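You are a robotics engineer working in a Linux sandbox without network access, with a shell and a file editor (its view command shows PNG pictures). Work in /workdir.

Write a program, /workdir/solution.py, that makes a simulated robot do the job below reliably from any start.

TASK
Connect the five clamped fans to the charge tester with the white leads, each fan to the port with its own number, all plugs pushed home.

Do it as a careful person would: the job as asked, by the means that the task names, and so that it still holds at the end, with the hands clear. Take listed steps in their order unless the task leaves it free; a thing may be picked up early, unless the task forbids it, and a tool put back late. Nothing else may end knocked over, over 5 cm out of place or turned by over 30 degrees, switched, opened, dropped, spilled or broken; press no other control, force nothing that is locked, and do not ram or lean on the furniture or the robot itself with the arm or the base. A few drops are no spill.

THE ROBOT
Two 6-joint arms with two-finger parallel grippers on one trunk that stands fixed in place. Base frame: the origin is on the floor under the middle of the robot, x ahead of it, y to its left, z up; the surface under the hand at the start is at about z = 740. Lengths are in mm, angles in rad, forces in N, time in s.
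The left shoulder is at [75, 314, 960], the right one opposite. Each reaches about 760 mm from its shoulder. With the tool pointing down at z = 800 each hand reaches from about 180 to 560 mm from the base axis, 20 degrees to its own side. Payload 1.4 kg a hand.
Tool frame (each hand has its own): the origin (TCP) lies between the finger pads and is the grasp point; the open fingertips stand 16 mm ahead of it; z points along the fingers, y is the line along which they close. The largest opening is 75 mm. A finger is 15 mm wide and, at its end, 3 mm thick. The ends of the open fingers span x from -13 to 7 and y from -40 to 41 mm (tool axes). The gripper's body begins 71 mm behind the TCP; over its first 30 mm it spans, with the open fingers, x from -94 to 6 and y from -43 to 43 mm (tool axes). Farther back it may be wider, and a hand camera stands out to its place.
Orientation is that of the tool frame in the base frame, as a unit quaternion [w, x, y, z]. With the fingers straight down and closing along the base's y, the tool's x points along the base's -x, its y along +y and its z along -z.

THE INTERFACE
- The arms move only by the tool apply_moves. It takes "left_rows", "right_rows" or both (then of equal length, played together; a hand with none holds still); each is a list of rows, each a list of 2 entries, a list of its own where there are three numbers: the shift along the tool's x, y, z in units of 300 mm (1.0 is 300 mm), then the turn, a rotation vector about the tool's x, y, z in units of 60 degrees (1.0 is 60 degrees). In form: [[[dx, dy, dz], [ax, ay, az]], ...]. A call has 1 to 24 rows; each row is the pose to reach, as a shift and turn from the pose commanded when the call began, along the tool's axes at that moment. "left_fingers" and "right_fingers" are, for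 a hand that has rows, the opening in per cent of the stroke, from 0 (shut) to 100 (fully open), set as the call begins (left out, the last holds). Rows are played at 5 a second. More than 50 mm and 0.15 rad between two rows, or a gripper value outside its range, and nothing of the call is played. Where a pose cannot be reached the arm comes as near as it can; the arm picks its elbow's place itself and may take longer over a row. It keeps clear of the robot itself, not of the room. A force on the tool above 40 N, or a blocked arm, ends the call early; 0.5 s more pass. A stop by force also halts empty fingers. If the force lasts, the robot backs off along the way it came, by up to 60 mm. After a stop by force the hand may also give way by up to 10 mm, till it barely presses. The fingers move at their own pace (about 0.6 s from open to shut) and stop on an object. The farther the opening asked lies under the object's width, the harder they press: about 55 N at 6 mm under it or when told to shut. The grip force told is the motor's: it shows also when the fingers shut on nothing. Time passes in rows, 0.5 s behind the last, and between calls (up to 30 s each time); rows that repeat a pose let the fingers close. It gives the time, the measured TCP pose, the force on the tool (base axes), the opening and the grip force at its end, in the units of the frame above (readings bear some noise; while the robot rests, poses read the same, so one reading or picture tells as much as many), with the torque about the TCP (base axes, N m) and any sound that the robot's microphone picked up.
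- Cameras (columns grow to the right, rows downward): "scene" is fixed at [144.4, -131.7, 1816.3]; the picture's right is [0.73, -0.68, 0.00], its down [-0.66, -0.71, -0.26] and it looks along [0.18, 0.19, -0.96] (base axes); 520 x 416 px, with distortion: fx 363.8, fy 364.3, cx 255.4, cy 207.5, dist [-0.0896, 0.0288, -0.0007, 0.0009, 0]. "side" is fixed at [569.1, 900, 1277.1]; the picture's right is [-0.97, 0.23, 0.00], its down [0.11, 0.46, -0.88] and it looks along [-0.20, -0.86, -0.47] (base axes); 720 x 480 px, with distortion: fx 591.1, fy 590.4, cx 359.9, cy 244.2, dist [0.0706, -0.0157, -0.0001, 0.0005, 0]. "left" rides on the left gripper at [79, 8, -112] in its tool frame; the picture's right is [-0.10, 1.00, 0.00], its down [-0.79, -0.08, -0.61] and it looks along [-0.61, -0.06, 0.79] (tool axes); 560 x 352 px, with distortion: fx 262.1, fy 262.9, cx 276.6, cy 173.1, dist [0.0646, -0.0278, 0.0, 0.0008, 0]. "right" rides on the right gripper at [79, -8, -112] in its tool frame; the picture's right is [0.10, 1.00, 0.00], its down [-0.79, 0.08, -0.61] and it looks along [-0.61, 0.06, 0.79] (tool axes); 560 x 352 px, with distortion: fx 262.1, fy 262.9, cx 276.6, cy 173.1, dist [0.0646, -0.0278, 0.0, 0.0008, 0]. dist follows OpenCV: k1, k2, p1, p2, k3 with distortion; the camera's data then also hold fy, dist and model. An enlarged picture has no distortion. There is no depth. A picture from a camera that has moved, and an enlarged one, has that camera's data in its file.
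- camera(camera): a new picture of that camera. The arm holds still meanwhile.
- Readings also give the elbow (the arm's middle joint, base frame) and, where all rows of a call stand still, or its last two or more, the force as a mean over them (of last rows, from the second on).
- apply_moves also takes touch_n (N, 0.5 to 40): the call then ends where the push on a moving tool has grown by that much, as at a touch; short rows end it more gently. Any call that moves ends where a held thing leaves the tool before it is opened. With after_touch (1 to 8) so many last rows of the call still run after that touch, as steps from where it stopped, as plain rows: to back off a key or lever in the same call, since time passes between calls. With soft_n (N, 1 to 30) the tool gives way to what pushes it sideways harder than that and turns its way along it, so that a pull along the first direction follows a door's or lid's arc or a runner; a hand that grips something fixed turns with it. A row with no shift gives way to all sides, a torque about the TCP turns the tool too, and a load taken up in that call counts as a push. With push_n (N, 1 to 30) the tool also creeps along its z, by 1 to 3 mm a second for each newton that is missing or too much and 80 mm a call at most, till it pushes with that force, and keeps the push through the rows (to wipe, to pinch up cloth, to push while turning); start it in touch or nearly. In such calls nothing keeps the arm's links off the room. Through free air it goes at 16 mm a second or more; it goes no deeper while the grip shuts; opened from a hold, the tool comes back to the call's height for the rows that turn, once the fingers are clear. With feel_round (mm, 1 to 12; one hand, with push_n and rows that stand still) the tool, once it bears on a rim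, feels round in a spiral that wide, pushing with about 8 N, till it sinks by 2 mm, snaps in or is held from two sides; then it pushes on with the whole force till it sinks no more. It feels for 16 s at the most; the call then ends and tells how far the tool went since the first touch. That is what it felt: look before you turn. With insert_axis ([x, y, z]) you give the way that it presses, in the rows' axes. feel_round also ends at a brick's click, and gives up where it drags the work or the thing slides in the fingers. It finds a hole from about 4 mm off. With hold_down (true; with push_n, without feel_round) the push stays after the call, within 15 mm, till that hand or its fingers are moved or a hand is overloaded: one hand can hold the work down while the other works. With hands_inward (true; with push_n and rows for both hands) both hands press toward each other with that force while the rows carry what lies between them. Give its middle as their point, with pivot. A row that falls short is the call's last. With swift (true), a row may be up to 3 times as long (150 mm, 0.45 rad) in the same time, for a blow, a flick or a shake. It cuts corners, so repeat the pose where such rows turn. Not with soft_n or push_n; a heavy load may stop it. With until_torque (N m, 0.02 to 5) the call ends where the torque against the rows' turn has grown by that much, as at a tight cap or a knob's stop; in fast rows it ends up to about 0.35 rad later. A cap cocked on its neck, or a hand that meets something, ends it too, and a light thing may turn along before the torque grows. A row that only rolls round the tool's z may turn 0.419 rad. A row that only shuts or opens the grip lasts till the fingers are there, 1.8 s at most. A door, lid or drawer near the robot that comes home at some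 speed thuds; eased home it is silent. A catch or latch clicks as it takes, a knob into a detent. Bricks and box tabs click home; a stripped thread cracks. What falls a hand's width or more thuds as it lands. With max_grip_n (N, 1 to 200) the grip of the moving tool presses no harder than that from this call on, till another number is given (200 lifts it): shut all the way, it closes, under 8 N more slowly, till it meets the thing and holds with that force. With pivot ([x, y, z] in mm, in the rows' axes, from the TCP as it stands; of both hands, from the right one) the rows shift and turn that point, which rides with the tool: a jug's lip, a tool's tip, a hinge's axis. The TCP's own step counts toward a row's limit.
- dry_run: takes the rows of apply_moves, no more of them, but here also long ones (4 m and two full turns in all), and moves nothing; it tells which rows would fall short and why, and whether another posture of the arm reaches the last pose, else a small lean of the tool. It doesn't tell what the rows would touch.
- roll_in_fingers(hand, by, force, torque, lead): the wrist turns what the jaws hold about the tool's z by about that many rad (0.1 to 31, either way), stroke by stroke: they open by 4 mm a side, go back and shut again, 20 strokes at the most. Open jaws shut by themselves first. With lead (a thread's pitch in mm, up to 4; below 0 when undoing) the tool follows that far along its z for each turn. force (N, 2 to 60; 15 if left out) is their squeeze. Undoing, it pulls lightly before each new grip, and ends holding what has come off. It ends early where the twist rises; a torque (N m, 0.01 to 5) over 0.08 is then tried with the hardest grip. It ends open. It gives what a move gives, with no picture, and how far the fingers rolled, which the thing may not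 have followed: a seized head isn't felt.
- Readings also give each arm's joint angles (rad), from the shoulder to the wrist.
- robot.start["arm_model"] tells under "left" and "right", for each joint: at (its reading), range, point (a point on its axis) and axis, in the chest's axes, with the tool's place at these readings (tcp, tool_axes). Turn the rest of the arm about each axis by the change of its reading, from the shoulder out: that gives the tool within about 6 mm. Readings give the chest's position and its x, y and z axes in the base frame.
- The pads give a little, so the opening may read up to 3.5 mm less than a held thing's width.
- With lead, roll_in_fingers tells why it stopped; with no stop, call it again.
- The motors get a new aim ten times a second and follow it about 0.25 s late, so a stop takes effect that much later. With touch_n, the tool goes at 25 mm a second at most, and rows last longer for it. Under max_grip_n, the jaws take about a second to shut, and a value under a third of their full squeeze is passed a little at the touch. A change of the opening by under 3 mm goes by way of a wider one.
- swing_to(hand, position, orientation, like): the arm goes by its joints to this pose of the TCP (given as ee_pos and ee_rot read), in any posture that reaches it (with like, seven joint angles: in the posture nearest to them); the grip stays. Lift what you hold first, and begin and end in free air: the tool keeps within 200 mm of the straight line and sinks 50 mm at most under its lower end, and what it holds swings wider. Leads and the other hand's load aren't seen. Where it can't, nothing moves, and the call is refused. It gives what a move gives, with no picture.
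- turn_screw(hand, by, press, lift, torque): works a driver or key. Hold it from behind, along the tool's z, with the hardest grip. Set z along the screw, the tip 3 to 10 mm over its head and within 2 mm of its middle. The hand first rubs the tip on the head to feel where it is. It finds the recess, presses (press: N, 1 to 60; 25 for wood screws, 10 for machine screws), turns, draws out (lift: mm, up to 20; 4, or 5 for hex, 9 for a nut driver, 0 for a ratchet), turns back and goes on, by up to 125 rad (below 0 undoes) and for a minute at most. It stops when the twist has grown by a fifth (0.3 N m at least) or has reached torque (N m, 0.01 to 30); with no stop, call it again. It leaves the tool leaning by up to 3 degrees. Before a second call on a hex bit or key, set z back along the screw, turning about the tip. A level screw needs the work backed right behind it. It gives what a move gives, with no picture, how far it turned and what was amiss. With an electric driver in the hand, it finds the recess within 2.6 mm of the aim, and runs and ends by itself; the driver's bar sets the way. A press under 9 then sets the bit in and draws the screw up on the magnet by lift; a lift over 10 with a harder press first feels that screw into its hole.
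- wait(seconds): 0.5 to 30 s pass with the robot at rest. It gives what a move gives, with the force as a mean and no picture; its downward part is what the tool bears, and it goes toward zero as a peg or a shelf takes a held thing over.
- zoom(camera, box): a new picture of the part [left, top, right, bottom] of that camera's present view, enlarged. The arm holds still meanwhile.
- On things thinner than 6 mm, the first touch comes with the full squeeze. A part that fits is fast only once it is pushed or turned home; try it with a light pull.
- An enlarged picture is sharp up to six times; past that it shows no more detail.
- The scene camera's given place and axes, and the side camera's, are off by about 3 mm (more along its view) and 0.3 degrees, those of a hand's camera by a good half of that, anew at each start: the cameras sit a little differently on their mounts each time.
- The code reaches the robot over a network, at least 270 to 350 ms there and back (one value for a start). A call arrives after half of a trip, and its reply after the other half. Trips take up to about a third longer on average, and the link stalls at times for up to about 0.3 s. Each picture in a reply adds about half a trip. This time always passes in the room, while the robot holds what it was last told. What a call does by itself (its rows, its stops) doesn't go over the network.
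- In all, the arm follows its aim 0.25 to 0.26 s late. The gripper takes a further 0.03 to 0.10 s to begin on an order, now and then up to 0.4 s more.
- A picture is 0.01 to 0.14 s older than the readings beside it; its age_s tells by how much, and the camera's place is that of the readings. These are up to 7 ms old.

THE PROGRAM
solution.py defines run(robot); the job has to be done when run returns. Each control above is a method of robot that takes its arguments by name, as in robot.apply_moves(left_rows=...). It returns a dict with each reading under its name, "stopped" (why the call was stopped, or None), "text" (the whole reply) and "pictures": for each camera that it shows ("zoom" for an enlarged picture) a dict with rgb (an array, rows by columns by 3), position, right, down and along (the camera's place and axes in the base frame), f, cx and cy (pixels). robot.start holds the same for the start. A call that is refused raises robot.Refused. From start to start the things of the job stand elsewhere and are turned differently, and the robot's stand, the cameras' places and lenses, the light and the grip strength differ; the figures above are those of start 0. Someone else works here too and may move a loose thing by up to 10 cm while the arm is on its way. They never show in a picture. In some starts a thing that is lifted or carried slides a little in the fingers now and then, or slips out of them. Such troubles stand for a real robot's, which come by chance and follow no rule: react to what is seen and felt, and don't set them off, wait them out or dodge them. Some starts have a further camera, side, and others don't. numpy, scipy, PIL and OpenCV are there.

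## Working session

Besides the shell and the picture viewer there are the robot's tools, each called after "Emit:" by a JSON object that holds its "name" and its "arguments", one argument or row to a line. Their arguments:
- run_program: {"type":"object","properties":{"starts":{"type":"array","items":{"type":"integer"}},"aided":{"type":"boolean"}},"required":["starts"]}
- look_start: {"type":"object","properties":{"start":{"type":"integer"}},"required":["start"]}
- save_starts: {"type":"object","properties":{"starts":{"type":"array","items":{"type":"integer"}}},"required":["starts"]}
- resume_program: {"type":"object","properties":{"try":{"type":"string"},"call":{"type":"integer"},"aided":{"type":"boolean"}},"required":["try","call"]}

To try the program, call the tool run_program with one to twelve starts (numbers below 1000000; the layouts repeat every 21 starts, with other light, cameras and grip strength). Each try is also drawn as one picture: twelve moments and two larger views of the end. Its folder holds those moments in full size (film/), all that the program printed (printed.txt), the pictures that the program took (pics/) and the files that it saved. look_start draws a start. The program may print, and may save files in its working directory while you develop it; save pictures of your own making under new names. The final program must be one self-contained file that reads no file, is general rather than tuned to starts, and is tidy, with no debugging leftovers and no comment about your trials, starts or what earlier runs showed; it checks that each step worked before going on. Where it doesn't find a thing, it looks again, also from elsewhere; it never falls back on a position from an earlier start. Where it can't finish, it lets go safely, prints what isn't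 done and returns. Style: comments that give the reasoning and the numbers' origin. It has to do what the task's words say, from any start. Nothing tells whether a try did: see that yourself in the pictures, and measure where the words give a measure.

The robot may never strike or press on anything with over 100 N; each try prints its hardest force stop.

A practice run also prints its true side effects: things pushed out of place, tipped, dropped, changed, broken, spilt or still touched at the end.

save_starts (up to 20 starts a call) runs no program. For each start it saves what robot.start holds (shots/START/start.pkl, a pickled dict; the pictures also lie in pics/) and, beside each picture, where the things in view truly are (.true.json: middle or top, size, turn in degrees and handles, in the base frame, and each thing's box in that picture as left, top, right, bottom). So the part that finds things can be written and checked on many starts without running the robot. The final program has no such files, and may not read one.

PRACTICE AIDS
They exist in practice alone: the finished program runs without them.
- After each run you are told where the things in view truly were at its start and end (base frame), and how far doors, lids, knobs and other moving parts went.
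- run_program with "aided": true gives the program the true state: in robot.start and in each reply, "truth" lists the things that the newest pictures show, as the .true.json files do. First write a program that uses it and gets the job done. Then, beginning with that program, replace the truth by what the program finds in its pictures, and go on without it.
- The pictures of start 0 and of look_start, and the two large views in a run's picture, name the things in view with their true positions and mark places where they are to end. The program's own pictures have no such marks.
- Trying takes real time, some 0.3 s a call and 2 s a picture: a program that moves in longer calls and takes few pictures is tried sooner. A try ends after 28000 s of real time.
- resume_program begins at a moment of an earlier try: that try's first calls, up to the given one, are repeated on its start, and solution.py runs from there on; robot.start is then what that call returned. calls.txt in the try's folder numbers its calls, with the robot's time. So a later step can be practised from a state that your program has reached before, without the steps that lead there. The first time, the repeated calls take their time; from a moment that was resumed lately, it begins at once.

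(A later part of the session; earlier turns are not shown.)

```bash
cd /workdir && sed -n 420,830p solution.py
```

```text
            axes.append(T[:3, :3] @ axis)
            R = turn(axis * angle)
            T = T @ pose(point - R @ point, R)
        T = T @ self.rest
        axes = np.array(axes)
        return T, np.vstack([np.cross(axes, T[:3, 3] - points).T, axes.T])

    def inverse(self, T, q, margin=0.0, offset=0.0, lever=200):
        """Joint angles for a pose by damped least squares from q, and the miss, in which 1 rad counts as lever mm."""
        low, high = self.limits[:, 0] + margin, self.limits[:, 1] - margin
        for _ in range(40):
            at, J = self.forward(q + offset)
            e = np.r_[T[:3, 3] - at[:3, 3], lever * rotvec(T[:3, :3] @ at[:3, :3].T)]
            J[3:] *= lever
            damping = (5 + 3 * norm(e)) * np.eye(6)
            d = np.linalg.solve(J.T @ J + damping, J.T @ e)
            J = J * ~((q <= low) & (d < 0) | (q >= high) & (d > 0))  # joints at their limit drop out
            d = np.linalg.solve(J.T @ J + damping, J.T @ e)
            q = np.clip(q + d * 0.3 / max(0.3, np.abs(d).max()), low, high)
            if np.abs(d).max() < 5e-5:
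                break
        return q, norm(e)

    def stand(self, error):
        return pose(error[6:9], turn([0, 0, error[9]])) @ self.base

    def tool_at(self, error):
        return self.stand(error) @ self.forward(self.q + error[:6] + error[16:] * self.slack)[0]

    def lens(self, error):
        return pose(error[10:13]) @ self.mount @ pose(R=turn(error[13:16]))

    @property
    def T(self):
        """Where the tool truly is, as well as is known."""
        return self.tool_at(self.error) @ self.local

    def joints_for(self, T, seed=None):
        """The readings at which the tool truly is at T, and the miss. Out of reach, the place goes before the turn."""
        T = inv(self.stand(self.error)) @ T @ inv(self.local)
        if seed is None:
            way = T[:3, 3] - self.points[0]
            seed = np.array([-np.arctan2(way[1], way[0]), 0.6, 1.6, 0.7, 1.57, 0])  # elbow up, hand down
        margin = 0.04  # leaves room to aim past the goal against friction
        q, miss = self.inverse(T, seed, margin, self.error[:6])
        if miss > 1:
            q = self.inverse(T, q, margin, self.error[:6], lever=20)[0]
        return q, miss

    def reaches(self, T):
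        return self.joints_for(T)[1] < 1

    def track(self, q):
        """Take in new joint readings. A link trails its motor by the play."""
        self.slack = np.clip(self.slack - (q - self.q), -PLAY, PLAY)
        self.q = q

    def read(self, reply):
        """Take in a reply. Its joint angles are rounded to 1 mrad, so its finer tool position is used to mend them."""
        q = np.array(reply[self.name + '_joint angles'])[JOINTS]
        at, J = self.forward(q)
        J, gap = J[:3], reply[self.name + '_ee_pos'] - at[:3, 3]
        self.track(q + J.T @ np.linalg.solve(J @ J.T + 1e4 * np.eye(3), gap))
        self.width, self.reply = reply[self.name + '_width'], reply

    # Seeing where the hand is

    def look(self, at=None, size=70):
        """The camera's whole view, or an enlarged one that is size mm high at a point (at most six times enlarged)."""
        lens = self.lens(self.error)
        if at is None:
            reply = self.robot.camera(camera=self.name)
            view = View(reply['pictures'][self.name])
        else:
            full = self.camera
            full.T, frame = self.T @ lens, np.array([full.w, full.h])
            half = np.clip(size * full.scale(at), full.h / 6, full.h - 2) / full.h * frame / 2
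            middle = np.clip(full.pixel(at), half, frame - half)
            reply = self.robot.zoom(camera=self.name, box=[int(b) for b in np.r_[middle - half, middle + half]])
            view = View(reply['pictures']['zoom'])
        self.track(self.inverse(view.told @ inv(self.mount), self.q, -0.3)[0])  # the wrist creeps on after a move
        view.T, view.lens, view.opening = self.T @ lens, lens, self.width
        return view

    def predict(self, camera):
        """A camera pose that is a function of error, and its slope against error."""
        prior, steps = camera(self.error), 1e-4 * np.eye(len(self.error))
        return prior, np.array([to_step(inv(prior) @ camera(self.error + step)) * 1e4 for step in steps]).T

    def absorb(self, A, spread, d, H):
        """Kalman update of error: a fit with information H has moved the predicted camera pose by d."""
        K = self.doubt @ A.T @ inv(spread)
        self.error = self.error + K @ d
        self.doubt = self.doubt - K @ (spread - inv(H + inv(spread))) @ K.T

    def learn_fingers(self):
        """Tie the camera to the fingertips, which the bench alone cannot do. Tells whether their outline fit."""
        view = self.look(apply(self.T, [0, 0, 4]), 68)
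        prior, A = self.predict(self.lens)
        spread = A @ self.doubt @ A.T + SCATTER / 25  # no joint lies between camera and fingers
        T, H, ok = fit_camera(view, prior, prior, inv(spread), FINGER_EDGES, (25, 18, 12, 8, 5, 3, 3))
        if ok.mean() < 0.6:
            return False
        self.absorb(A, spread, to_step(inv(prior) @ T), H)
        self.local = np.eye(4)
        return True

    def visible(self, view, model):
        """The part of a model that is in the picture and not behind the bench, the gripper or the held plug."""
        X = apply(inv(view.T), model[:, :3])
        shown = view.inside(view.project(X)) & (X[:, 2] > 20)
        shown[shown] = ~view.hidden(X[shown])
        if self.held:
            held = view.project(apply(inv(view.lens) @ self.held.P, self.held.shape.points))
            shown &= outside(held, view.project(X)) > view.f[0] / 87  # a rim of under 2 mm round the plug
        return model[shown]

    def learn(self, view, model, free=True, least=60):
        """Correct the view's pose and the hand's by the bench's edges. Gives the share that fit, or 0 if none is taken.

        At least so many points have to fit. Unless the hand is free of touch, only local is corrected, since a load
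        bends the arm in ways that error should not keep.
        """
        prior, A = self.predict(lambda error: self.tool_at(error) @ self.lens(error))
        spread = A @ self.doubt @ A.T + SCATTER
        lever = np.array([[1, 0, 0, 0, 200, 0], [0, 1, 0, -200, 0, 0], [0, 0, 0, 0, 0, 100]])
        unsure = 0 if self.calibrated else np.sqrt(np.trace(lever @ spread @ lever.T))  # mm, on things 200 mm away
        believed, zoom, fits = view.T, view.f[0] / 260, []
        reaches = 8 * zoom, 5 * zoom, 3 * zoom, 2 + zoom / 2, 2
        # The print repeats, so a fit can settle on the wrong lines: it is begun from several likely poses.
        for draw in [np.zeros(6), *np.random.default_rng(0).multivariate_normal(np.zeros(6), 2 * spread, 14)]:
            view.T = believed @ from_step(draw)
            if unsure > 3:
                view.T = match_tester(view, view.T, min(75, 5 * unsure), np.arange(-14, 15, 2))[1]
            shown = self.visible(view, model)
            if len(shown) < least:
                continue
            T, H, ok = fit_camera(view, view.T, prior, inv(spread), shown, reaches)
            d = to_step(inv(prior) @ T)
            # Glare wipes out thin lines, so those do not count against a fit.
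            glare = sample(view.gray, view.project(apply(inv(T), shown[None, :, :3])))[0] > 240
            share = ok.sum() / max(1, (ok | ~glare | (shown[:, 9] == STEP)).sum())
            likely = d @ inv(spread) @ d < (80 if free else 200)  # within 9 standard deviations, or 14 under load
            if likely and ok.sum() >= least and share > (0.72 if unsure > 10 else 0.55):
                fits.append((ok.sum(), share, T, H))
                if ok.mean() > (0.7 if self.calibrated else 0.9):
                    break
        view.T = believed
        if not fits:
            return 0.0
        _, share, view.T, H = max(fits, key=lambda fit: fit[0])
        if free:
            self.absorb(A, spread, to_step(inv(prior) @ view.T), H)
        self.local = inv(self.tool_at(self.error)) @ view.T @ inv(self.lens(self.error))
        return share

    # Moving

    def play(self, aims, fingers=None, **options):
        """Send poses to the motors as they are, in rows under 50 mm and 0.15 rad and calls of 24. fingers is in mm."""
        poses, last = [], self.aim
        for T in aims:
            d = to_step(inv(last) @ T)
            count = int(max(1, np.ceil(norm(d[:3]) / 48), np.ceil(norm(d[3:]) / 0.14)))
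            poses += [between(last, T, (i + 1) / count) for i in range(count)]
            last = T
        if fingers is not None:
            options[self.name + '_fingers'] = float(np.clip(fingers / 0.75, 0, 100))
        self.heard = ''
        for i in range(0, len(poses), 24):
            steps = [to_step(inv(self.aim) @ T) for T in poses[i:i + 24]]
            options[self.name + '_rows'] = [[(d[:3] / 300).tolist(), (d[3:] / (np.pi / 3)).tolist()] for d in steps]
            self.read(self.robot.apply_moves(**options))
            self.aim = poses[i:i + 24][-1]
            self.heard += self.reply['text']
            self.pops += self.reply['text'].count('pop')
            if self.reply['stopped'] or 'out of reach' in self.reply['text']:
                why = self.reply['stopped'] or 'a pose was out of reach'
                self.regain_aim()
                raise Stopped(why)

    def regain_aim(self):
        """Rows count from the commanded pose, which is not known after a stop. A swing on the spot sets it again."""
        position, (w, x, y, z), like = (self.reply[self.name + key] for key in ('_ee_pos', '_ee_rot', '_joint angles'))
        self.aim = pose(position, Rotation.from_quat([x, y, z, w]).as_matrix())
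        for shift in ([0, 0, 0], [0, 0, 8], [10, 0, 8], [-10, 0, 8], [0, 0, 30]):
            T = shifted(self.aim, shift)
            with suppress(self.robot.Refused):
                self.read(self.robot.swing_to(hand=self.name, position=T[:3, 3].tolist(), orientation=[w, x, y, z],
                                              like=like))
                if not self.reply['stopped']:
                    self.aim = T
                    return

    def go(self, *targets, step=35.0, rest=2, way=UP, push=(0,), **options):
        """Move the tool through the targets in straight lines, step mm a row, and hold it for rest rows.

        The force readings are drowned in friction, so a push is made by aiming each joint past its place by just what
        that force bends it. This also keeps the soft wrist from folding. push gives the newtons along way: its first
        value during the move, the others a row each after it. Gives the shift by which the tool is short of its goal.
        """
        poses = [self.T, *targets]
        gaps = [to_step(inv(A) @ B) for A, B in zip(poses, targets)]
        marks = np.cumsum([0] + [max(norm(d[:3]), 320 * norm(d[3:]), 1e-3) for d in gaps])  # 48 mm is like 0.15 rad
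        # The last rows are about halved one by one, so that the arm does not swing past its goal and stick there.
        stops, pace = [marks[-1]], min(step, 1.2)
        while stops[-1] > pace:
            stops.append(max(stops[-1] - pace, marks[marks < stops[-1]][-1]))
            pace = min(step, pace * 1.9)
        q, slack, path, aims = self.q + self.error[16:] * self.slack, self.slack, [], []
        pull = np.clip((self.inverse(self.aim, self.q)[0] - self.q + self.sag) / STICK, -1, 1)
        for s in stops[::-1]:
            i = min(np.searchsorted(marks, s), len(targets))
            T = between(poses[i - 1], poses[i], (s - marks[i - 1]) / (marks[i] - marks[i - 1]))
            new = self.joints_for(T, q)[0]
            # Each joint is led by its friction in the way that it turns. The shoulder's grows with the arm's lever.
            pull = np.clip(pull + (new - q) / 0.0015, -1, 1)
            slack = np.clip(slack - (new - q) * 2, -PLAY, PLAY)
            q, J = new, self.forward(new)[1]
            lead = (pull * STICK - self.sag) * [1, 0.3 + abs(J[2, 1]) / 610, 1, 1, 1, 1]
            bend = J[:3].T @ way / STIFF
            path.append(q - self.error[16:] * slack)
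            aims.append(path[-1] + lead + push[0] * bend)
        for aim, ahead in zip(aims, np.diff(path, axis=0)):
            aim += ahead * WRIST_LAG
        aims += [path[-1] + lead + force * bend for force in [*push[1:]] + [push[-1]] * rest]
        self.play([self.forward(np.clip(aim, *self.limits.T))[0] for aim in aims], **options)
        short = path[-1] - self.q
        if not any(push) and len(path) > 3 and self.T[2, 3] > 0:  # in free air, what is left over tells the droop
            moving = np.abs(path[-1] - path[-4]) > 0.004
            self.sag[1:3] -= 0.08 * (np.clip(short, -0.005, 0.005) * moving)[1:3]
        return J[:3] @ short

    def travel(self, target, height=110, **options):
        """Go to a pose by way of at least this height, which by default clears the fans and the finished leads."""
        way = [shifted(T, max(0, height - T[2, 3]) * UP) for T in (self.T, target)]
        here, there = self.joints_for(way[0], self.q)[0], self.joints_for(way[1])[0]
        if abs(here[5] - there[5]) > 1.5:  # the shortest turn might lead through the stop of the wrist's roll
            way.insert(1, self.stand(self.error) @ self.forward((here + there) / 2)[0])
        self.go(*way, target, **options)

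    def grip(self, opening, squeeze=200, rows=3):
        self.play([self.aim] * rows, fingers=opening, max_grip_n=squeeze)


# ----------------------------------------------------------------------------------------------------- finding plugs

BODY, SLEEVE, METAL = 0, 1, 2


class Shape:
    """A kind of plug, as three convex parts about the middle of its body: x toward the tip, y across its width.

    The body is a box with rounded edges; nose is the length of the metal before it, tail that of the sleeve behind it.
    """

    def __init__(self, name, length, width, thick, nose, nose_width, nose_thick, tail_radius, tail=9, rounding=2.1):
        self.name, self.length, self.width, self.thick, self.nose = name, length, width, thick, nose
        self.tip = np.array([length / 2 + nose, 0, 0])
        self.end = np.array([-length / 2 - tail, 0, 0])
        signs = np.array(list(itertools.product((-1.0, 1.0), repeat=3)))
        ball = (signs[1:] + 1) / norm(signs[1:] + 1, axis=1)[:, None]
        self.body = (signs[:, None] * (np.array([length, width, thick]) / 2 + rounding * (ball - 1))).reshape(-1, 3)
        self.metal = np.array([[length / 2 + x, y * (nose_width / 2 - taper), z * (nose_thick / 2 - taper)]
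                               for x, taper in ((0, 0), (nose - 2.5, 0), (nose, 0.8))
                               for y in (-1, 1) for z in (-1, 1)])
        ring = np.linspace(0, 2 * np.pi, 12, endpoint=False)
        self.sleeve = np.array([[-length / 2 - x, r * np.cos(a), r * np.sin(a)]
                                for x, r in ((0, tail_radius), (tail, 2.3)) for a in ring])
        self.parts = [self.body, self.sleeve, self.metal]
        self.points = np.vstack(self.parts)

    def outline(self, view, C):
        """The edge model of its outline at pose C in the camera's frame, with each point's part in a last column."""
        pixels = [view.project(apply(C, P)).astype(np.float32) for P in self.parts]
        rows = []
        for k, part in enumerate(self.parts):
            hull = cv2.convexHull(pixels[k], returnPoints=False).ravel()
            P, px = part[hull], pixels[k][hull]
            D = np.roll(P, -1, 0) - P
            marks = np.r_[0, np.cumsum(norm(np.roll(px, -1, 0) - px, axis=1))]
            at = np.arange(0, marks[-1], max(1.2, 0.5 * view.f[0] / max(C[2, 3], 50)))  # a point every half mm
            i = np.searchsorted(marks, at, 'right') - 1
            Q = P[i] + D[i] * ((at - marks[i]) / (marks[i + 1] - marks[i]))[:, None]
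            keep = Q[:, 0] > self.end[0] + 0.5  # no edge shows where the cable leaves, or where two parts overlap
            for j in {BODY, SLEEVE, METAL} - {k}:
                keep &= outside(pixels[j], view.project(apply(C, Q))) > 1.5
            along = D[i] / norm(D[i], axis=1)[:, None]
            rows.append(np.c_[Q, along, 0.1 * (part.mean(0) - Q), np.full((len(Q), 2), (STEP, k))][keep])
        return np.vstack(rows)


WIDE = Shape('wide', length=24.2, width=16.2, thick=9.2, nose=8.8, nose_width=12.2, nose_thick=4.5, tail_radius=3.35)
SMALL = Shape('small', length=22.3, width=12.6, thick=8.2, nose=6.6, nose_width=8.5, nose_thick=2.8, tail_radius=3.2)


class Plug:
    """A plug at pose P. score is the share of its outline that the picture bore out, clutter the white mm2 round it.

    A lead at rest lies in a narrow U, the wide plug 42 mm to the left of the small one; ends gives both places.
    """

    def __init__(self, shape, P, score=1.0):
        self.shape, self.P, self.score, self.clutter = shape, P, score, 0
        self.middle = P[:3, 3]
        self.lowest = apply(P, shape.points)[:, 2].min()
        self.ends = self.middle, apply(P, [0, 42 if shape is SMALL else -42, 0])


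def fit_plug(view, plug, sigma, span):
    """Fit a plug's pose to its outline, sought up to span mm away. sigma is the doubt of the guess, in its own axes."""
    shape, P, info = plug.shape, plug.P, np.diag(np.asarray(sigma, float) ** -2)
    reach, reaches = min(span * view.scale(plug.middle), 90), [3, 3]
    while reach > 3.5:
        reaches.insert(-2, reach)
        reach /= 1.5
    for reach in reaches:
        whole = shape.outline(view, inv(view.T) @ P)
        X = apply(inv(view.T) @ P, whole[:, :3])
        model = whole[~view.hidden(X) & view.inside(view.project(X), 3)]
        part = model[:, 10].astype(int)
        if (part == BODY).sum() < 12:
            return Plug(shape, P, 0.0)
        seen, n, ok = find_edges(view, inv(view.T) @ P, model, reach)
        for _ in range(4):
            C = inv(view.T) @ P
            r, G, w = edge_errors(view, apply(C, model[:, :3]), seen, n, ok, reach)
            G = G @ C[:3, :3]
            w = w * np.array([1, .5, .2])[part]  # the sleeve bends, and the metal mirrors what is round it
            J = np.c_[G, np.cross(model[:, :3], G)]
            drawn = J.T @ (w * r) + info @ to_step(inv(P) @ plug.P)
            P = P @ from_step(np.linalg.solve(J.T @ (J * w[:, None]) + info, drawn))
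    # A point counts if it fits to 0.3 mm or about a pixel. A full score needs 40 % of the outline in sight.
    good = ok & (np.abs(r) < np.clip(0.3 * view.scale(P[:3, 3]), 0.7, 1.3))
    wanted = max((part != METAL).sum(), 0.4 * (whole[:, 10] != METAL).sum())
    return Plug(shape, P, good[part != METAL].sum() / wanted)


def whiteness(view, window):
    """0 on the green mat to 1 on a lead, judged against the lightest pixel within a window, since the light varies."""
    rgb = cv2.GaussianBlur(view.rgb.astype(np.float32), (0, 0), 0.7)
    low, green = rgb.min(2), rgb[..., 1] > 1.25 * rgb[..., 0]
    above = low - (np.median(low[green]) if green.mean() > 0.02 else 35)
    peak = np.maximum(ndi.maximum_filter(above, int(window) | 1), 70)  # even in shadow, white is 70 levels above
    return np.clip(above / (0.7 * peak), 0, 1) * (rgb[..., 1] < 1.4 * rgb[..., 0])


def thick_spots(view):
    """Places on the table that may be plugs: white, thicker than a cable (2 mm in radius), thinner than a sheet."""
    white = (whiteness(view, 21) > 0.5).astype(np.uint8)
    v, u = np.nonzero(white)
    if not len(u):
        return []
    P = view.on_level(np.c_[u, v], TABLE + 5)
    # The table ends behind the fans, and beyond 520 mm a plug is under six pixels wide.
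    white[v, u] = ~out_of_sight(view.T[:3, 3], P) & (P[:, 0] < 420) & (norm(P - view.T[:3, 3], axis=1) < 520)
    fine = cv2.resize(white * 255, None, fx=2, fy=2) > 127
    radius = (cv2.distanceTransform(fine.astype(np.uint8), cv2.DIST_L2, 5) - 0.5) / 2
    radius = radius.reshape(view.h, 2, view.w, 2).max((1, 3))[v, u] / view.scale(P)
    spots = []
    while radius.max() > 3.6:
        k = np.argmax(radius)
        if radius[k] < 13 and not view.hidden(apply(inv(view.T), P[k:k + 1]))[0]:
            spots.append(P[k])
        radius[np.hypot(u - u[k], v - v[k]) < max(20, 2 * radius[k]) * view.scale(P[k])] = 0
    return spots


# The stiff cable can hold a plug's tail up, or hold it on its edge.
POSTURES = list(itertools.product((SMALL, WIDE), range(-180, 180, 15), (0, 22, 50), (0, 45, 90, -45)))
ODDNESS = np.array([(dip > 0) + (dip > 30) + 2 * (roll != 0) for _, _, dip, roll in POSTURES])


def match_postures(view, near, white):
    """Slide each posture's silhouette 12 mm either way over white, a patch of 80 by 80 mm round a point.

    Gives for each the most white that it covers, in mm2, and the plug that lies there on the table.
    """
    scale, centre = view.scale(near), view.pixel(near)
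    poses, masks = [], np.zeros((len(POSTURES), 112, 112), np.uint8)
    for mask, (shape, *angles) in zip(masks, POSTURES):
        R = lying(*angles)
        poses.append(pose(view.on_level(centre, TABLE - (shape.points @ R[2]).min())[0], R))
        for part, value in ((shape.metal, 2), (shape.sleeve, 1), (shape.body, 1)):
            uv = (view.pixel(apply(poses[-1], part)) - centre) / scale * 2 + 55
            cv2.fillConvexPoly(mask, cv2.convexHull(np.int32(uv * 16)), value, shift=4)
    masks = masks[:, ::2, ::2].reshape(len(poses), -1)
    windows = np.lib.stride_tricks.sliding_window_view(white, (56, 56)).reshape(25 * 25, -1).T
    # The metal may look light or dark, so it hardly counts against a posture.
    match = np.float32(masks == 1) @ windows + np.float32(masks == 2) @ (0.6 * np.maximum(windows, -0.1))
    plugs = []
    for (shape, *_), P, (down, right) in zip(POSTURES, poses, zip(*divmod(match.argmax(1), 25))):
        middle = view.on_level(centre + scale * np.array([right - 12, down - 12]), P[2, 3])[0]
        plugs.append(Plug(shape, pose(middle, P[:3, :3])))
    return match.max(1), plugs


def identify(view, near, shapes=(SMALL, WIDE)):
    """The plug that lies near a point, or None. Up to twelve unlike postures that match well are fitted and judged."""
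    scale, centre = view.scale(near), view.pixel(near)
    grid = centre + scale * (np.stack(np.meshgrid(np.arange(80), np.arange(80)), -1) - 39.5)
    white = sample(cv2.GaussianBlur(whiteness(view, 25 * scale), (0, 0), 0.4 * scale), grid) * 2 - 1
    X = apply(inv(view.T), view.on_level(grid.reshape(-1, 2), near[2]))
    white *= view.inside(grid) & ~view.hidden(X).reshape(80, 80)  # 1 for white, -1 for the mat, 0 for unseen
    covered, guesses = match_postures(view, near, white)
    rank = (covered - 3 * ODDNESS) * [guess.shape in shapes for guess in guesses]
    tried, found = [], []
    for k in np.argsort(-rank)[:80]:
        shape, heading, dip, roll = POSTURES[k]
        if rank[k] < max(60, 0.75 * rank.max()) or len(tried) == 12:
            break
```

```bash
cd /workdir && sed -n 830,1230p solution.py
```

```text
            break
        if any((s, d, r) == (shape, dip, roll) and abs((h - heading + 180) % 360 - 180) <= 30 for s, h, d, r in tried):
            continue
        tried.append(POSTURES[k])
        plug = fit_plug(view, guesses[k], [2, 2, 2, .05, .05, .1], 3)
        tail = view.pixel(apply(plug.P, shape.end + np.arange(-5, 7)[:, None] * [1, 0, 0]))
        cable = sample(white, ((tail - centre) / scale + 39.5)[None]).mean()
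        beyond = outside(view.pixel(apply(plug.P, shape.points)), grid.reshape(-1, 2)) / scale
        plug.clutter = (white.ravel()[(beyond > 1.5) & (beyond < 6)] > 0).sum()
        # A true plug rests on the table (one picture tells depth to about 6 mm), has a cable at its tail, and has
        # little white round it apart from that cable's 40 mm2.
        gap = plug.lowest - TABLE
        doubt = (0.015 * ODDNESS[k] + 0.03 * max(0, -gap - 6) + 0.01 * np.clip(gap - 6, 0, 25)
                 + 0.2 * max(0, 0.7 - cable) + max(0, plug.clutter - 40) / 500)
        found.append((plug.score - doubt + 0.5 * (rank[k] / rank.max() - 1), plug))
    merit, plug = max(found, key=lambda fit: fit[0], default=(0, None))
    return plug if merit > 0.55 else None


def gapes(view, mouth, size):
    """Whether a port or socket is empty: its middle is then about as dark as anything round it."""
    size = [0, *size]
    patch = np.array([[0, y, z] for y in np.linspace(-.3, .3, 7) for z in (-.1, 0, .1)]) * size
    shifts = np.array([[0, y, z] for y in np.arange(-1.5, 2, .5) for z in np.arange(-1.5, 2, .5)])
    inner = sample(view.gray, view.pixel(apply(mouth, patch + shifts[:, None]))).mean(1).min()
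    face = np.array([[0, y, z] for y in np.linspace(-1.8, 1.8, 60) for z in np.linspace(-1.5, 1.5, 30)]) * size
    dark, light = np.percentile(sample(view.gray, view.pixel(apply(mouth, face))[None]), [3, 70])
    return inner < min(0.6 * light, dark + 0.3 * (light - dark))


# ------------------------------------------------------------------------------------------------ places on the bench

# The course of a finished lead's slack, from its fan to its port, with y counted from their line.
LOOP = np.array([[170, 0, 16], [147, 0, 16], [120, -10, 8], [90, -45, 0], [55, -82, 0], [25, -65, 35], [5, -30, 62],
                 [0, 0, 45]])
# Where the left hand looks for leads, nearest first (mirrored for the right). The views cover its half of the table.
SEARCH = [(100, 190), (110, 370), (-20, 320), (220, 320), (100, 20), (-80, 130), (0, 470), (210, 470), (330, 300)]
# A lead is 370 mm long with its plugs. Held at HANG it just clears the bench, at CARRY also slack that arches upward.
HANG, CARRY = 375, 480


def channel(n):
    """The y of fan n and port n."""
    return PITCH * (3 - n)


def socket(n):
    return pose(SOCKET + [0, channel(n), 0])


def port(n):
    return pose([0, channel(n), 0], lying(0, 90))


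def seated(shape, mouth):
    """A plug that is home: the front of its body then lies 1.2 mm behind the mouth's rim."""
    return Plug(shape, mouth @ pose([1.2 - shape.length / 2, 0, 0]))


def at_cord(plug):
    """Whether a lead ends so close to the arch of the power cord, on the gap's side, that it may run through it."""
    arch = np.mean(CORD, axis=0)[:2]
    return any(norm(end[:2] - arch) < 67 and end[1] > arch[1] - 20 for end in plug.ends)


# ------------------------------------------------------------------------------------------------- a plug in the hand

PAD = np.array([1.8, 0, 11.8])      # where a plug's body is held (tool frame): near the tips, as it is only 9 mm high
CORNER = np.array([-10.0, 0, 2.5])  # in a light grip a plug swivels about this upper rear corner of its body
HINGE = np.array([-2.0, 0, 3.5])    # with that corner here (tool frame), the wide plug stays on the pads as it swivels


def grip_angle(G):
    """How far a plug at pose G in the tool frame points along the fingers: 0 is square to them, 90 in line."""
    return np.degrees(np.arctan2(G[2, 0], -G[0, 0]))


def spun(G, angle):
    """A held plug's pose after it has swivelled by this angle."""
    return G @ pose(CORNER, turn([0, np.radians(angle), 0])) @ pose(-CORNER)


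def grasp_pose(plug, backward, tilt, lean, opening, twist=0):
    """The tool's pose for taking a plug, and by how much it had to be raised to keep the open fingers off the table.

    The plug points away from the camera, or toward it if backward. lean is the share of the plug's roll that the hand
    follows, and twist turns the hand against the plug, which the fingers then bring into line as they shut.
    """
    along, across = plug.P[:3, 0], min(plug.P[:3, 1], plug.P[:3, 2], key=lambda axis: abs(axis[2]))
    if (np.cross(along, across)[2] < 0) != backward:
        across = -across
    heading, roll = np.degrees([np.arctan2(-across[0], across[1]), np.arcsin(across[2])])
    R = lying(heading + twist, 0, lean * roll) @ attitude(0, tilt)
    T = placed(PAD, R, apply(plug.P, [-2, 0, 0]))
    level = T[2, 3]
    if plug.shape is WIDE and not backward:
        T = placed(HINGE, R, apply(plug.P, CORNER * [1, 0, 0]) + CORNER[2] * np.cross(along, across))
    floor = plug.lowest if plug.lowest < TABLE + 8 else TABLE + 3  # a plug that lies on the table shows its height
    lift = max(0, floor + 0.5 - apply(T, hand_points(opening))[:, 2].min())
    return shifted(T, lift * UP), T[2, 3] + lift - level


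def fan_tilts(hand, n):
    """The tilts at which this hand can push a plug into fan n, best first.

    Under 22 degrees the slanted fingers come too near the fan, and over 49 the camera too near the tester.
    """
    plug = seated(SMALL, socket(n))
    return [tilt for tilt in (34, 38, 30, 42, 26, 46, 22, 49)
            if hand.reaches(grasp_pose(plug, False, tilt - 2, 0, 12)[0])]


def least_tilt(hand, n):
    """The least tilt that this hand can have over port n."""
    return next((tilt for tilt in range(-20, 20, 2) if hand.reaches(pose([0, channel(n), 40], attitude(0, tilt)))), 20)


def tool_for(hand, mouth, depth):
    """The tool's pose that has the held plug in line with a mouth and its tip so deep in it."""
    return mouth @ pose([depth, 0, 0] - hand.held.shape.tip) @ inv(hand.held.P)


def shove(peak):
    """Newtons row by row: up, a second at the peak, and down again, as a call that ends pushing counts as blocked."""
    return [*range(7, peak, 2), *[peak] * 5, *range(peak, 5, -3), 5]


def check_hold(hand):
    if hand.width < 5:  # the thinnest side of a plug, less what the pads give
        hand.held = None
        raise Trouble('the plug has left the fingers')


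def measure_hold(hand, sure=True):
    """See how the plug sits in the fingers. It may have slid along the pads or swivelled, so many guesses are tried."""
    check_hold(hand)
    view, fits = hand.look(apply(hand.T, hand.held.middle), 48), []
    slips = [(0, across) for across in (0, -3, 3, -6, 6)] + [(along, 0) for along in (-4, 4, -8, 8)]
    for (along, across), angle in itertools.product(slips, (0, -8, 8, -17, 17, -28, 28)):
        guess = shifted(hand.T @ spun(hand.held.P, angle) @ pose([along, 0, 0]), across * view.T[:3, 1])
        plug = fit_plug(view, Plug(hand.held.shape, guess), [1 if sure else .3, .4, 1, .03, .07, .01], 2.5)
        change = to_step(inv(hand.T @ hand.held.P @ pose(CORNER)) @ plug.P @ pose(CORNER))
        fits.append((plug.score - norm(change[:3]) / 100 - abs(change[4]) / 5, plug))  # small changes are likelier
        if sure and fits[0][1].score > 0.85:
            break
    plug = max(fits, key=lambda fit: fit[0])[1]
    if plug.score < 0.55:
        raise Trouble('the plug does not sit squarely in the fingers')
    hand.held = Plug(plug.shape, inv(hand.T) @ plug.P)


def release(hand):
    """Let go and rise. The joints are eased first, so that the arm does not spring against the plug."""
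    hand.held = None
    hand.go(hand.T, rest=3)
    hand.grip(max(hand.width + 4, 28))
    hand.go(shifted(hand.T, 60 * UP), step=20)


def pull_out(hand):
    """Draw the held plug from its mouth, a newton more each time, since it comes with a jerk at about 7 N."""
    T, out = hand.T, -(hand.T @ hand.held.P)[:3, 0]
    for pull in range(1, 16):
        pops = hand.pops
        hand.go(shifted(T, 12 * out), step=4, way=out, push=[pull] * 3 + [min(pull, 5)])
        hand.pops = pops  # this pop is meant
        check_hold(hand)
        if (hand.T[:3, 3] - T[:3, 3]) @ out > 11:
            return
    release(hand)
    raise Trouble('the plug does not come out')


# ----------------------------------------------------------------------------------------------------------- the job

MOST_STEPS = 16  # for one lead, which takes two when all goes well


class Job:
    def __init__(self, robot):
        self.robot, self.left, self.right = robot, Hand(robot, 'left'), Hand(robot, 'right')
        self.hand = None                               # the hand at work; the other one is parked
        self.base = np.eye(4)                          # the robot's base in the bench frame
        self.in_fan, self.in_port = set(), set()       # numbers of the fans and ports that hold a plug
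        self.proud = {}                                # mm by which a fan's plug was seen to stand out
        self.unchecked = set()                         # leads that are due for a look
        self.landing = {}                              # where the free end of a lead was laid
        self.bystanders = []                           # plugs of other loose leads, as last seen
        self.awkward = []                              # places where a loose plug has been tried for already
        self.overhead = None                           # the last close view of the plug that is to be taken
        self.steps = {n: [] for n in (5, 4, 3, 2, 1)}  # what has been done for each lead
        self.reasons = {}                              # why a lead's last step failed

    # The hands and the bench

    def hand_for(self, n):
        """The hand on that fan's side, unless only the other one reaches it."""
        near, far = (self.right, self.left) if n > 3 else (self.left, self.right)
        return near if fan_tilts(near, n) or not fan_tilts(far, n) else far

    def park(self, hand):
        """High and off to the side, out of the way of the other arm and of the scene camera's view."""
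        hand.travel(self.base @ pose([300, hand.side * 430, 980], attitude(0, 10)), fingers=75)

    def find_bench(self):
        """Find the tester with a fixed camera, within 150 mm of the middle of the table that both arms reach."""
        for hand in (self.left, self.right):
            self.park(hand)
        for name in ('scene', 'scene', 'side'):
            if name in self.robot.start['pictures']:
                view = View(self.robot.camera(camera=name)['pictures'][name])
                score, T = match_tester(view, pose([-390, 0, TABLE - 740]) @ view.told, 150, [0])
                if score > 0.45:
                    self.base = self.left.base = self.right.base = T @ inv(view.told)
                    return
        raise Trouble('the tester is not in sight')

    def use(self, hand):
        if self.hand not in (None, hand):
            self.park(self.hand)
        self.hand = hand
        if not hand.calibrated:
            self.calibrate(hand)

    def calibrate(self, hand):
        """Learn the hand's error from five views of the tester, unlike enough to tell the joints' offsets apart."""
        stations = [(-10, 90, 130, 0, 0), (10, 10, 90, -30, 5), (-20, 170, 80, -30, 0), (-10, 60, 80, 20, 12),
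                    (-52, 85, 75, 0, 0)]
        above = 30 * bool(self.in_port)  # clear of plugs that stand in the ports
        for first in (0, 3, 1):  # a wrong first fit spoils the rest, so a new round begins from elsewhere
            hand.forget()
            shares = []
            for x, y, z, heading, tilt in stations[first:] + stations[:first]:
                poses = [pose([x - 2.2 * more, hand.side * (y + more), z + above],
                              attitude(hand.side * heading, tilt + more)) for more in range(0, 31, 3)]
                hand.go(next(filter(hand.reaches, poses), poses[-1]), fingers=75)
                shares.append(hand.learn(hand.look(), self.landmarks()))
            if np.median(shares) > 0.72 and hand.learn_fingers():
                hand.calibrated = True
                return
        raise Trouble(f'the {hand.name} camera does not show the tester clearly')

    def landmarks(self):
        """The tester's edges, and those of the sockets that are still empty."""
        empty = [all(abs(y - channel(n)) > 10 for n in self.in_fan) for y in SOCKET_EDGES[:, 1]]
        return np.vstack([TESTER_EDGES, SOCKET_EDGES[empty]])

    def room(self, T, opening):
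        """The hand's clearance from the bench, the robot's own stand and the plugs that stand in the ports."""
        stand = apply(self.base, [[-500, -700, 0], [176, 700, 895]])
        standing = [[[-6, channel(n) - 9, 0], [6, channel(n) + 9, 60]] for n in self.in_port]
        return distance_to(np.array([*SOLIDS, stand, *standing]), apply(T, hand_points(opening))).min()

    def crowding(self, T, opening):
        """By how much the hand comes nearer than 25 mm to the slack of a finished lead, which may be nudged."""
        points = apply(T, hand_points(opening))[:, None]
        gaps = [norm(points - LOOP - [0, channel(n), 0], axis=2).min() for n in self.in_fan & self.in_port]
        return 25 - min(gaps + [25])

    # Looking

    def view_from(self, poses, opening):
        """Take a picture from the first of these poses that is clear and within reach, or give None."""
        hand = self.hand
        for T in poses:
            if self.room(T, opening) > 25 and hand.reaches(T):
                hand.travel(T, fingers=opening)
                view = hand.look()
                if not hand.learn(view, self.landmarks()):  # away from the bench, its last correction does not hold
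                    hand.local = np.eye(4)
                    view.T = hand.T @ view.lens
                return view
        return None

    def scan(self, point, distance=280, heading=0):
        """The loose plugs round a point of the table, seen from as steeply above as the arm can."""
        # The line of sight is 20 degrees off the fingers' direction, where they do not block it.
        sight = self.hand.mount[:3, 3] * [1, 0, 1] + distance * np.array([-.342, 0, .94])
        angles = dict.fromkeys(itertools.product((heading, heading / 2, 0), range(-10, 70, 5)))
        poses = [placed(sight, attitude(*pair), [point[0], point[1], TABLE])
                 for pair in sorted(angles, key=lambda pair: pair[1] - 0.5 * abs(pair[0]))]
        view, plugs = self.view_from([shifted(T, max(0, 45 - T[2, 3]) * UP) for T in poses], 30), []
        home = [seated(SMALL, socket(n)) for n in self.in_fan] + [seated(WIDE, port(n)) for n in self.in_port]
        for spot in thick_spots(view) if view else []:
            x, y, _ = apply(inv(self.base), spot)
            known = any(norm(view.pixel(spot) - view.pixel(p.middle)) < 17 * view.scale(p.middle) for p in home + plugs)
            if x > 180 and abs(y) < 600 and not known:  # on the robot's own table
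                plug = identify(view, spot)
                if not (plug and plug.score > 0.92 and abs(plug.P[2, 1]) < 0.3):
                    # A bend of cable can pass for a plug at this size. If it is near enough, look closer.
                    plug = identify(self.hand.look(spot, 80), spot) if norm(spot[:2] - point[:2]) < 250 else None
                plugs += [plug] if plug else []
        return plugs

    def inspect(self, plug, shape):
        """Go over a plug that was seen from afar, and see how it lies now."""
        heading = np.clip((heading_of(plug.P) + 90) % 180 - 90, -50, 50)
        guesses = [(norm(p.middle - plug.middle) + 50 * (p.shape is not shape), p)
                   for p in self.scan(plug.middle, 220, heading)]
        for away, guess in sorted(guesses, key=lambda pair: pair[0]) + [(0, plug)]:
            if away <= 75:
                self.overhead = self.hand.look(guess.middle, 80)
                found = identify(self.overhead, guess.middle)
                if found:
                    return found
        raise Trouble(f'the {shape.name} plug is not where it was seen')

    def follow(self, plug, span):
        """Measure a plug again on the way down to it, within span mm. Gives None if it is not there."""
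        hand = self.hand
        if out_of_sight(apply(hand.T, hand.mount[:3, 3]), apply(plug.P, plug.shape.body)).mean() > 0.3:
            hand.learn(hand.look(), self.landmarks(), free=False)  # the tester hides it, so steer by the tester
            return plug
        view, sigma = hand.look(plug.middle, 60), [2, 2, 2, .05, .03, .05]
        found = fit_plug(view, plug, sigma, 3)
        if found.score < 0.85:
            guesses = [shifted(plug.P, view.T[:3, :2] @ [np.cos(a), np.sin(a)] * span)
                       for a in np.radians(range(0, 360, 60))]
            guesses += [plug.P @ pose(R=lying(0, dip, roll)) for dip, roll in ((-15, 0), (15, 0), (0, -30), (0, 30))]
            found = max([found] + [fit_plug(view, Plug(plug.shape, P), sigma, 3) for P in guesses],
                        key=lambda fit: fit.score - norm(to_step(inv(plug.P) @ fit.P)[3:]) / 5)
        if found.score < 0.65:
            found = identify(view, plug.middle, [plug.shape]) or found
        return found if found.score > 0.55 else None

    def examine(self, n):
        """Look at both ends of a lead. A tug on the cable can draw the small plug part of the way out in silence."""
        self.use(self.hand_for(n))
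        hand, home = self.hand, seated(SMALL, socket(n))
        poses = [pose([30 - 2.2 * tilt, channel(n), 130], attitude(0, tilt)) for tilt in range(10, 50, 5)]
        if not self.view_from(poses, 75):
            raise Trouble(f'the camera cannot get a view of lead {n}')
        if n in self.in_port and gapes(hand.look(port(n)[:3, 3], 60), port(n), PORT_SIZE):
            self.in_port.remove(n)
            self.landing.pop(n, None)
        view = hand.look(home.middle, 70)
        found = max((fit_plug(view, Plug(SMALL, shifted(home.P, [-out, 0, 0])), [3, 1, .3, .02, .02, .03], 2)
                     for out in (0, 2.5, 5)), key=lambda fit: fit.score)
        self.proud.pop(n, None)
        if gapes(view, socket(n), SOCKET_SIZE) and found.score < 0.6:
            self.in_fan.discard(n)
        elif found.score > 0.6 and home.middle[0] - found.middle[0] > 1.1:  # the fit is good to 0.3 mm
            self.proud[n] = home.middle[0] - found.middle[0]

    def find_loose(self, n):
        """Choose the plug by which a loose lead is taken for fan n, and make the hand for it the one at work."""
        zone, options = self.landing.get(n, np.array([105, channel(n) + 25]))[:2], []

        def effort(plug):
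            """What it would take to use this plug, counted in mm of way; laying a lead down once more is about 300."""
            away = min(norm(end[:2] - zone) for end in plug.ends)
            in_the_way = away < 75  # such a lead has to go before anything can be laid there
            beyond = not in_the_way and self.hand.side * plug.middle[1] < -30
            failures = sum(norm(plug.middle - middle) < 20 for middle in self.awkward)
            hemmed_in = np.clip(6 * (plug.clutter - 60), 0, 330) + 1000 * max(0, 0.9 - plug.score)
            wrong_end = (plug.shape is WIDE) * (700 if at_cord(plug) else 300)
            return away - 350 * in_the_way + 900 * beyond + 330 * failures + hemmed_in + wrong_end

        left_over = any(p.shape is SMALL and p.middle[1] < channel(5) for p in self.bystanders)
        right_first = self.hand_for(n) is self.right if n in self.landing else n > 3 or (n == 3 and left_over)
        hands = (self.right, self.left) if right_first else (self.left, self.right)
        for hand, looks in itertools.product(hands, range(len(SEARCH) + 1)):
            if not looks:
                self.use(hand)
                self.bystanders = []
            spot = np.multiply(SEARCH[looks - 1], [1, hand.side]) if looks else zone
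            plugs = self.scan(spot) if hand.side * spot[1] > -80 else []
            self.bystanders += plugs
            options += [(effort(plug), hand, plug) for plug in plugs]
            if looks and any(option[0] < min(350 + 50 * looks, 800) for option in options):  # ever less choosy
                break
        if not options:
            raise Trouble('no loose lead is in sight')
        _, hand, plug = min(options, key=lambda option: option[0])
        self.use(self.hand_for(n) if norm(plug.middle[:2] - zone) < 75 else hand)
        return plug

    def find_wide(self, n):
        """Find the wide plug of the lead that is in fan n: it lies near where it was laid, and is no other lead's."""
        def doubt(plug, plugs):
            away = norm(plug.middle - self.landing[n])
            unmoved = any(norm(plug.middle - other.middle) < 12 and plug.P[:3, 0] @ other.P[:3, 0] > 0.97
                          for other in self.bystanders)
            paired = any(other.shape is SMALL and norm(plug.middle - other.ends[1]) < 20 for other in plugs)
            owned = any(norm(plug.middle - self.landing[m]) < away
                        for m in (self.in_fan - self.in_port) & set(self.landing))
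            return away + 100 * sum((unmoved, paired, owned, plug.shape is SMALL))

        for offset, distance in (([0, 0, 0], 260), ([-50, 40, 0], 280), ([40, -60, 0], 280)):
            plugs = self.scan(self.landing[n] + offset, distance)
            doubts = [doubt(plug, plugs) for plug in plugs]
            if plugs and min(doubts) < 125:
                plug = self.inspect(plugs[np.argmin(doubts)], WIDE)
                if plug.shape is WIDE:
                    return plug
        del self.landing[n]
        raise Trouble(f'the wide plug of lead {n} is not in sight')

    # Taking hold

    def plan_grasp(self, plug, tilts):
```

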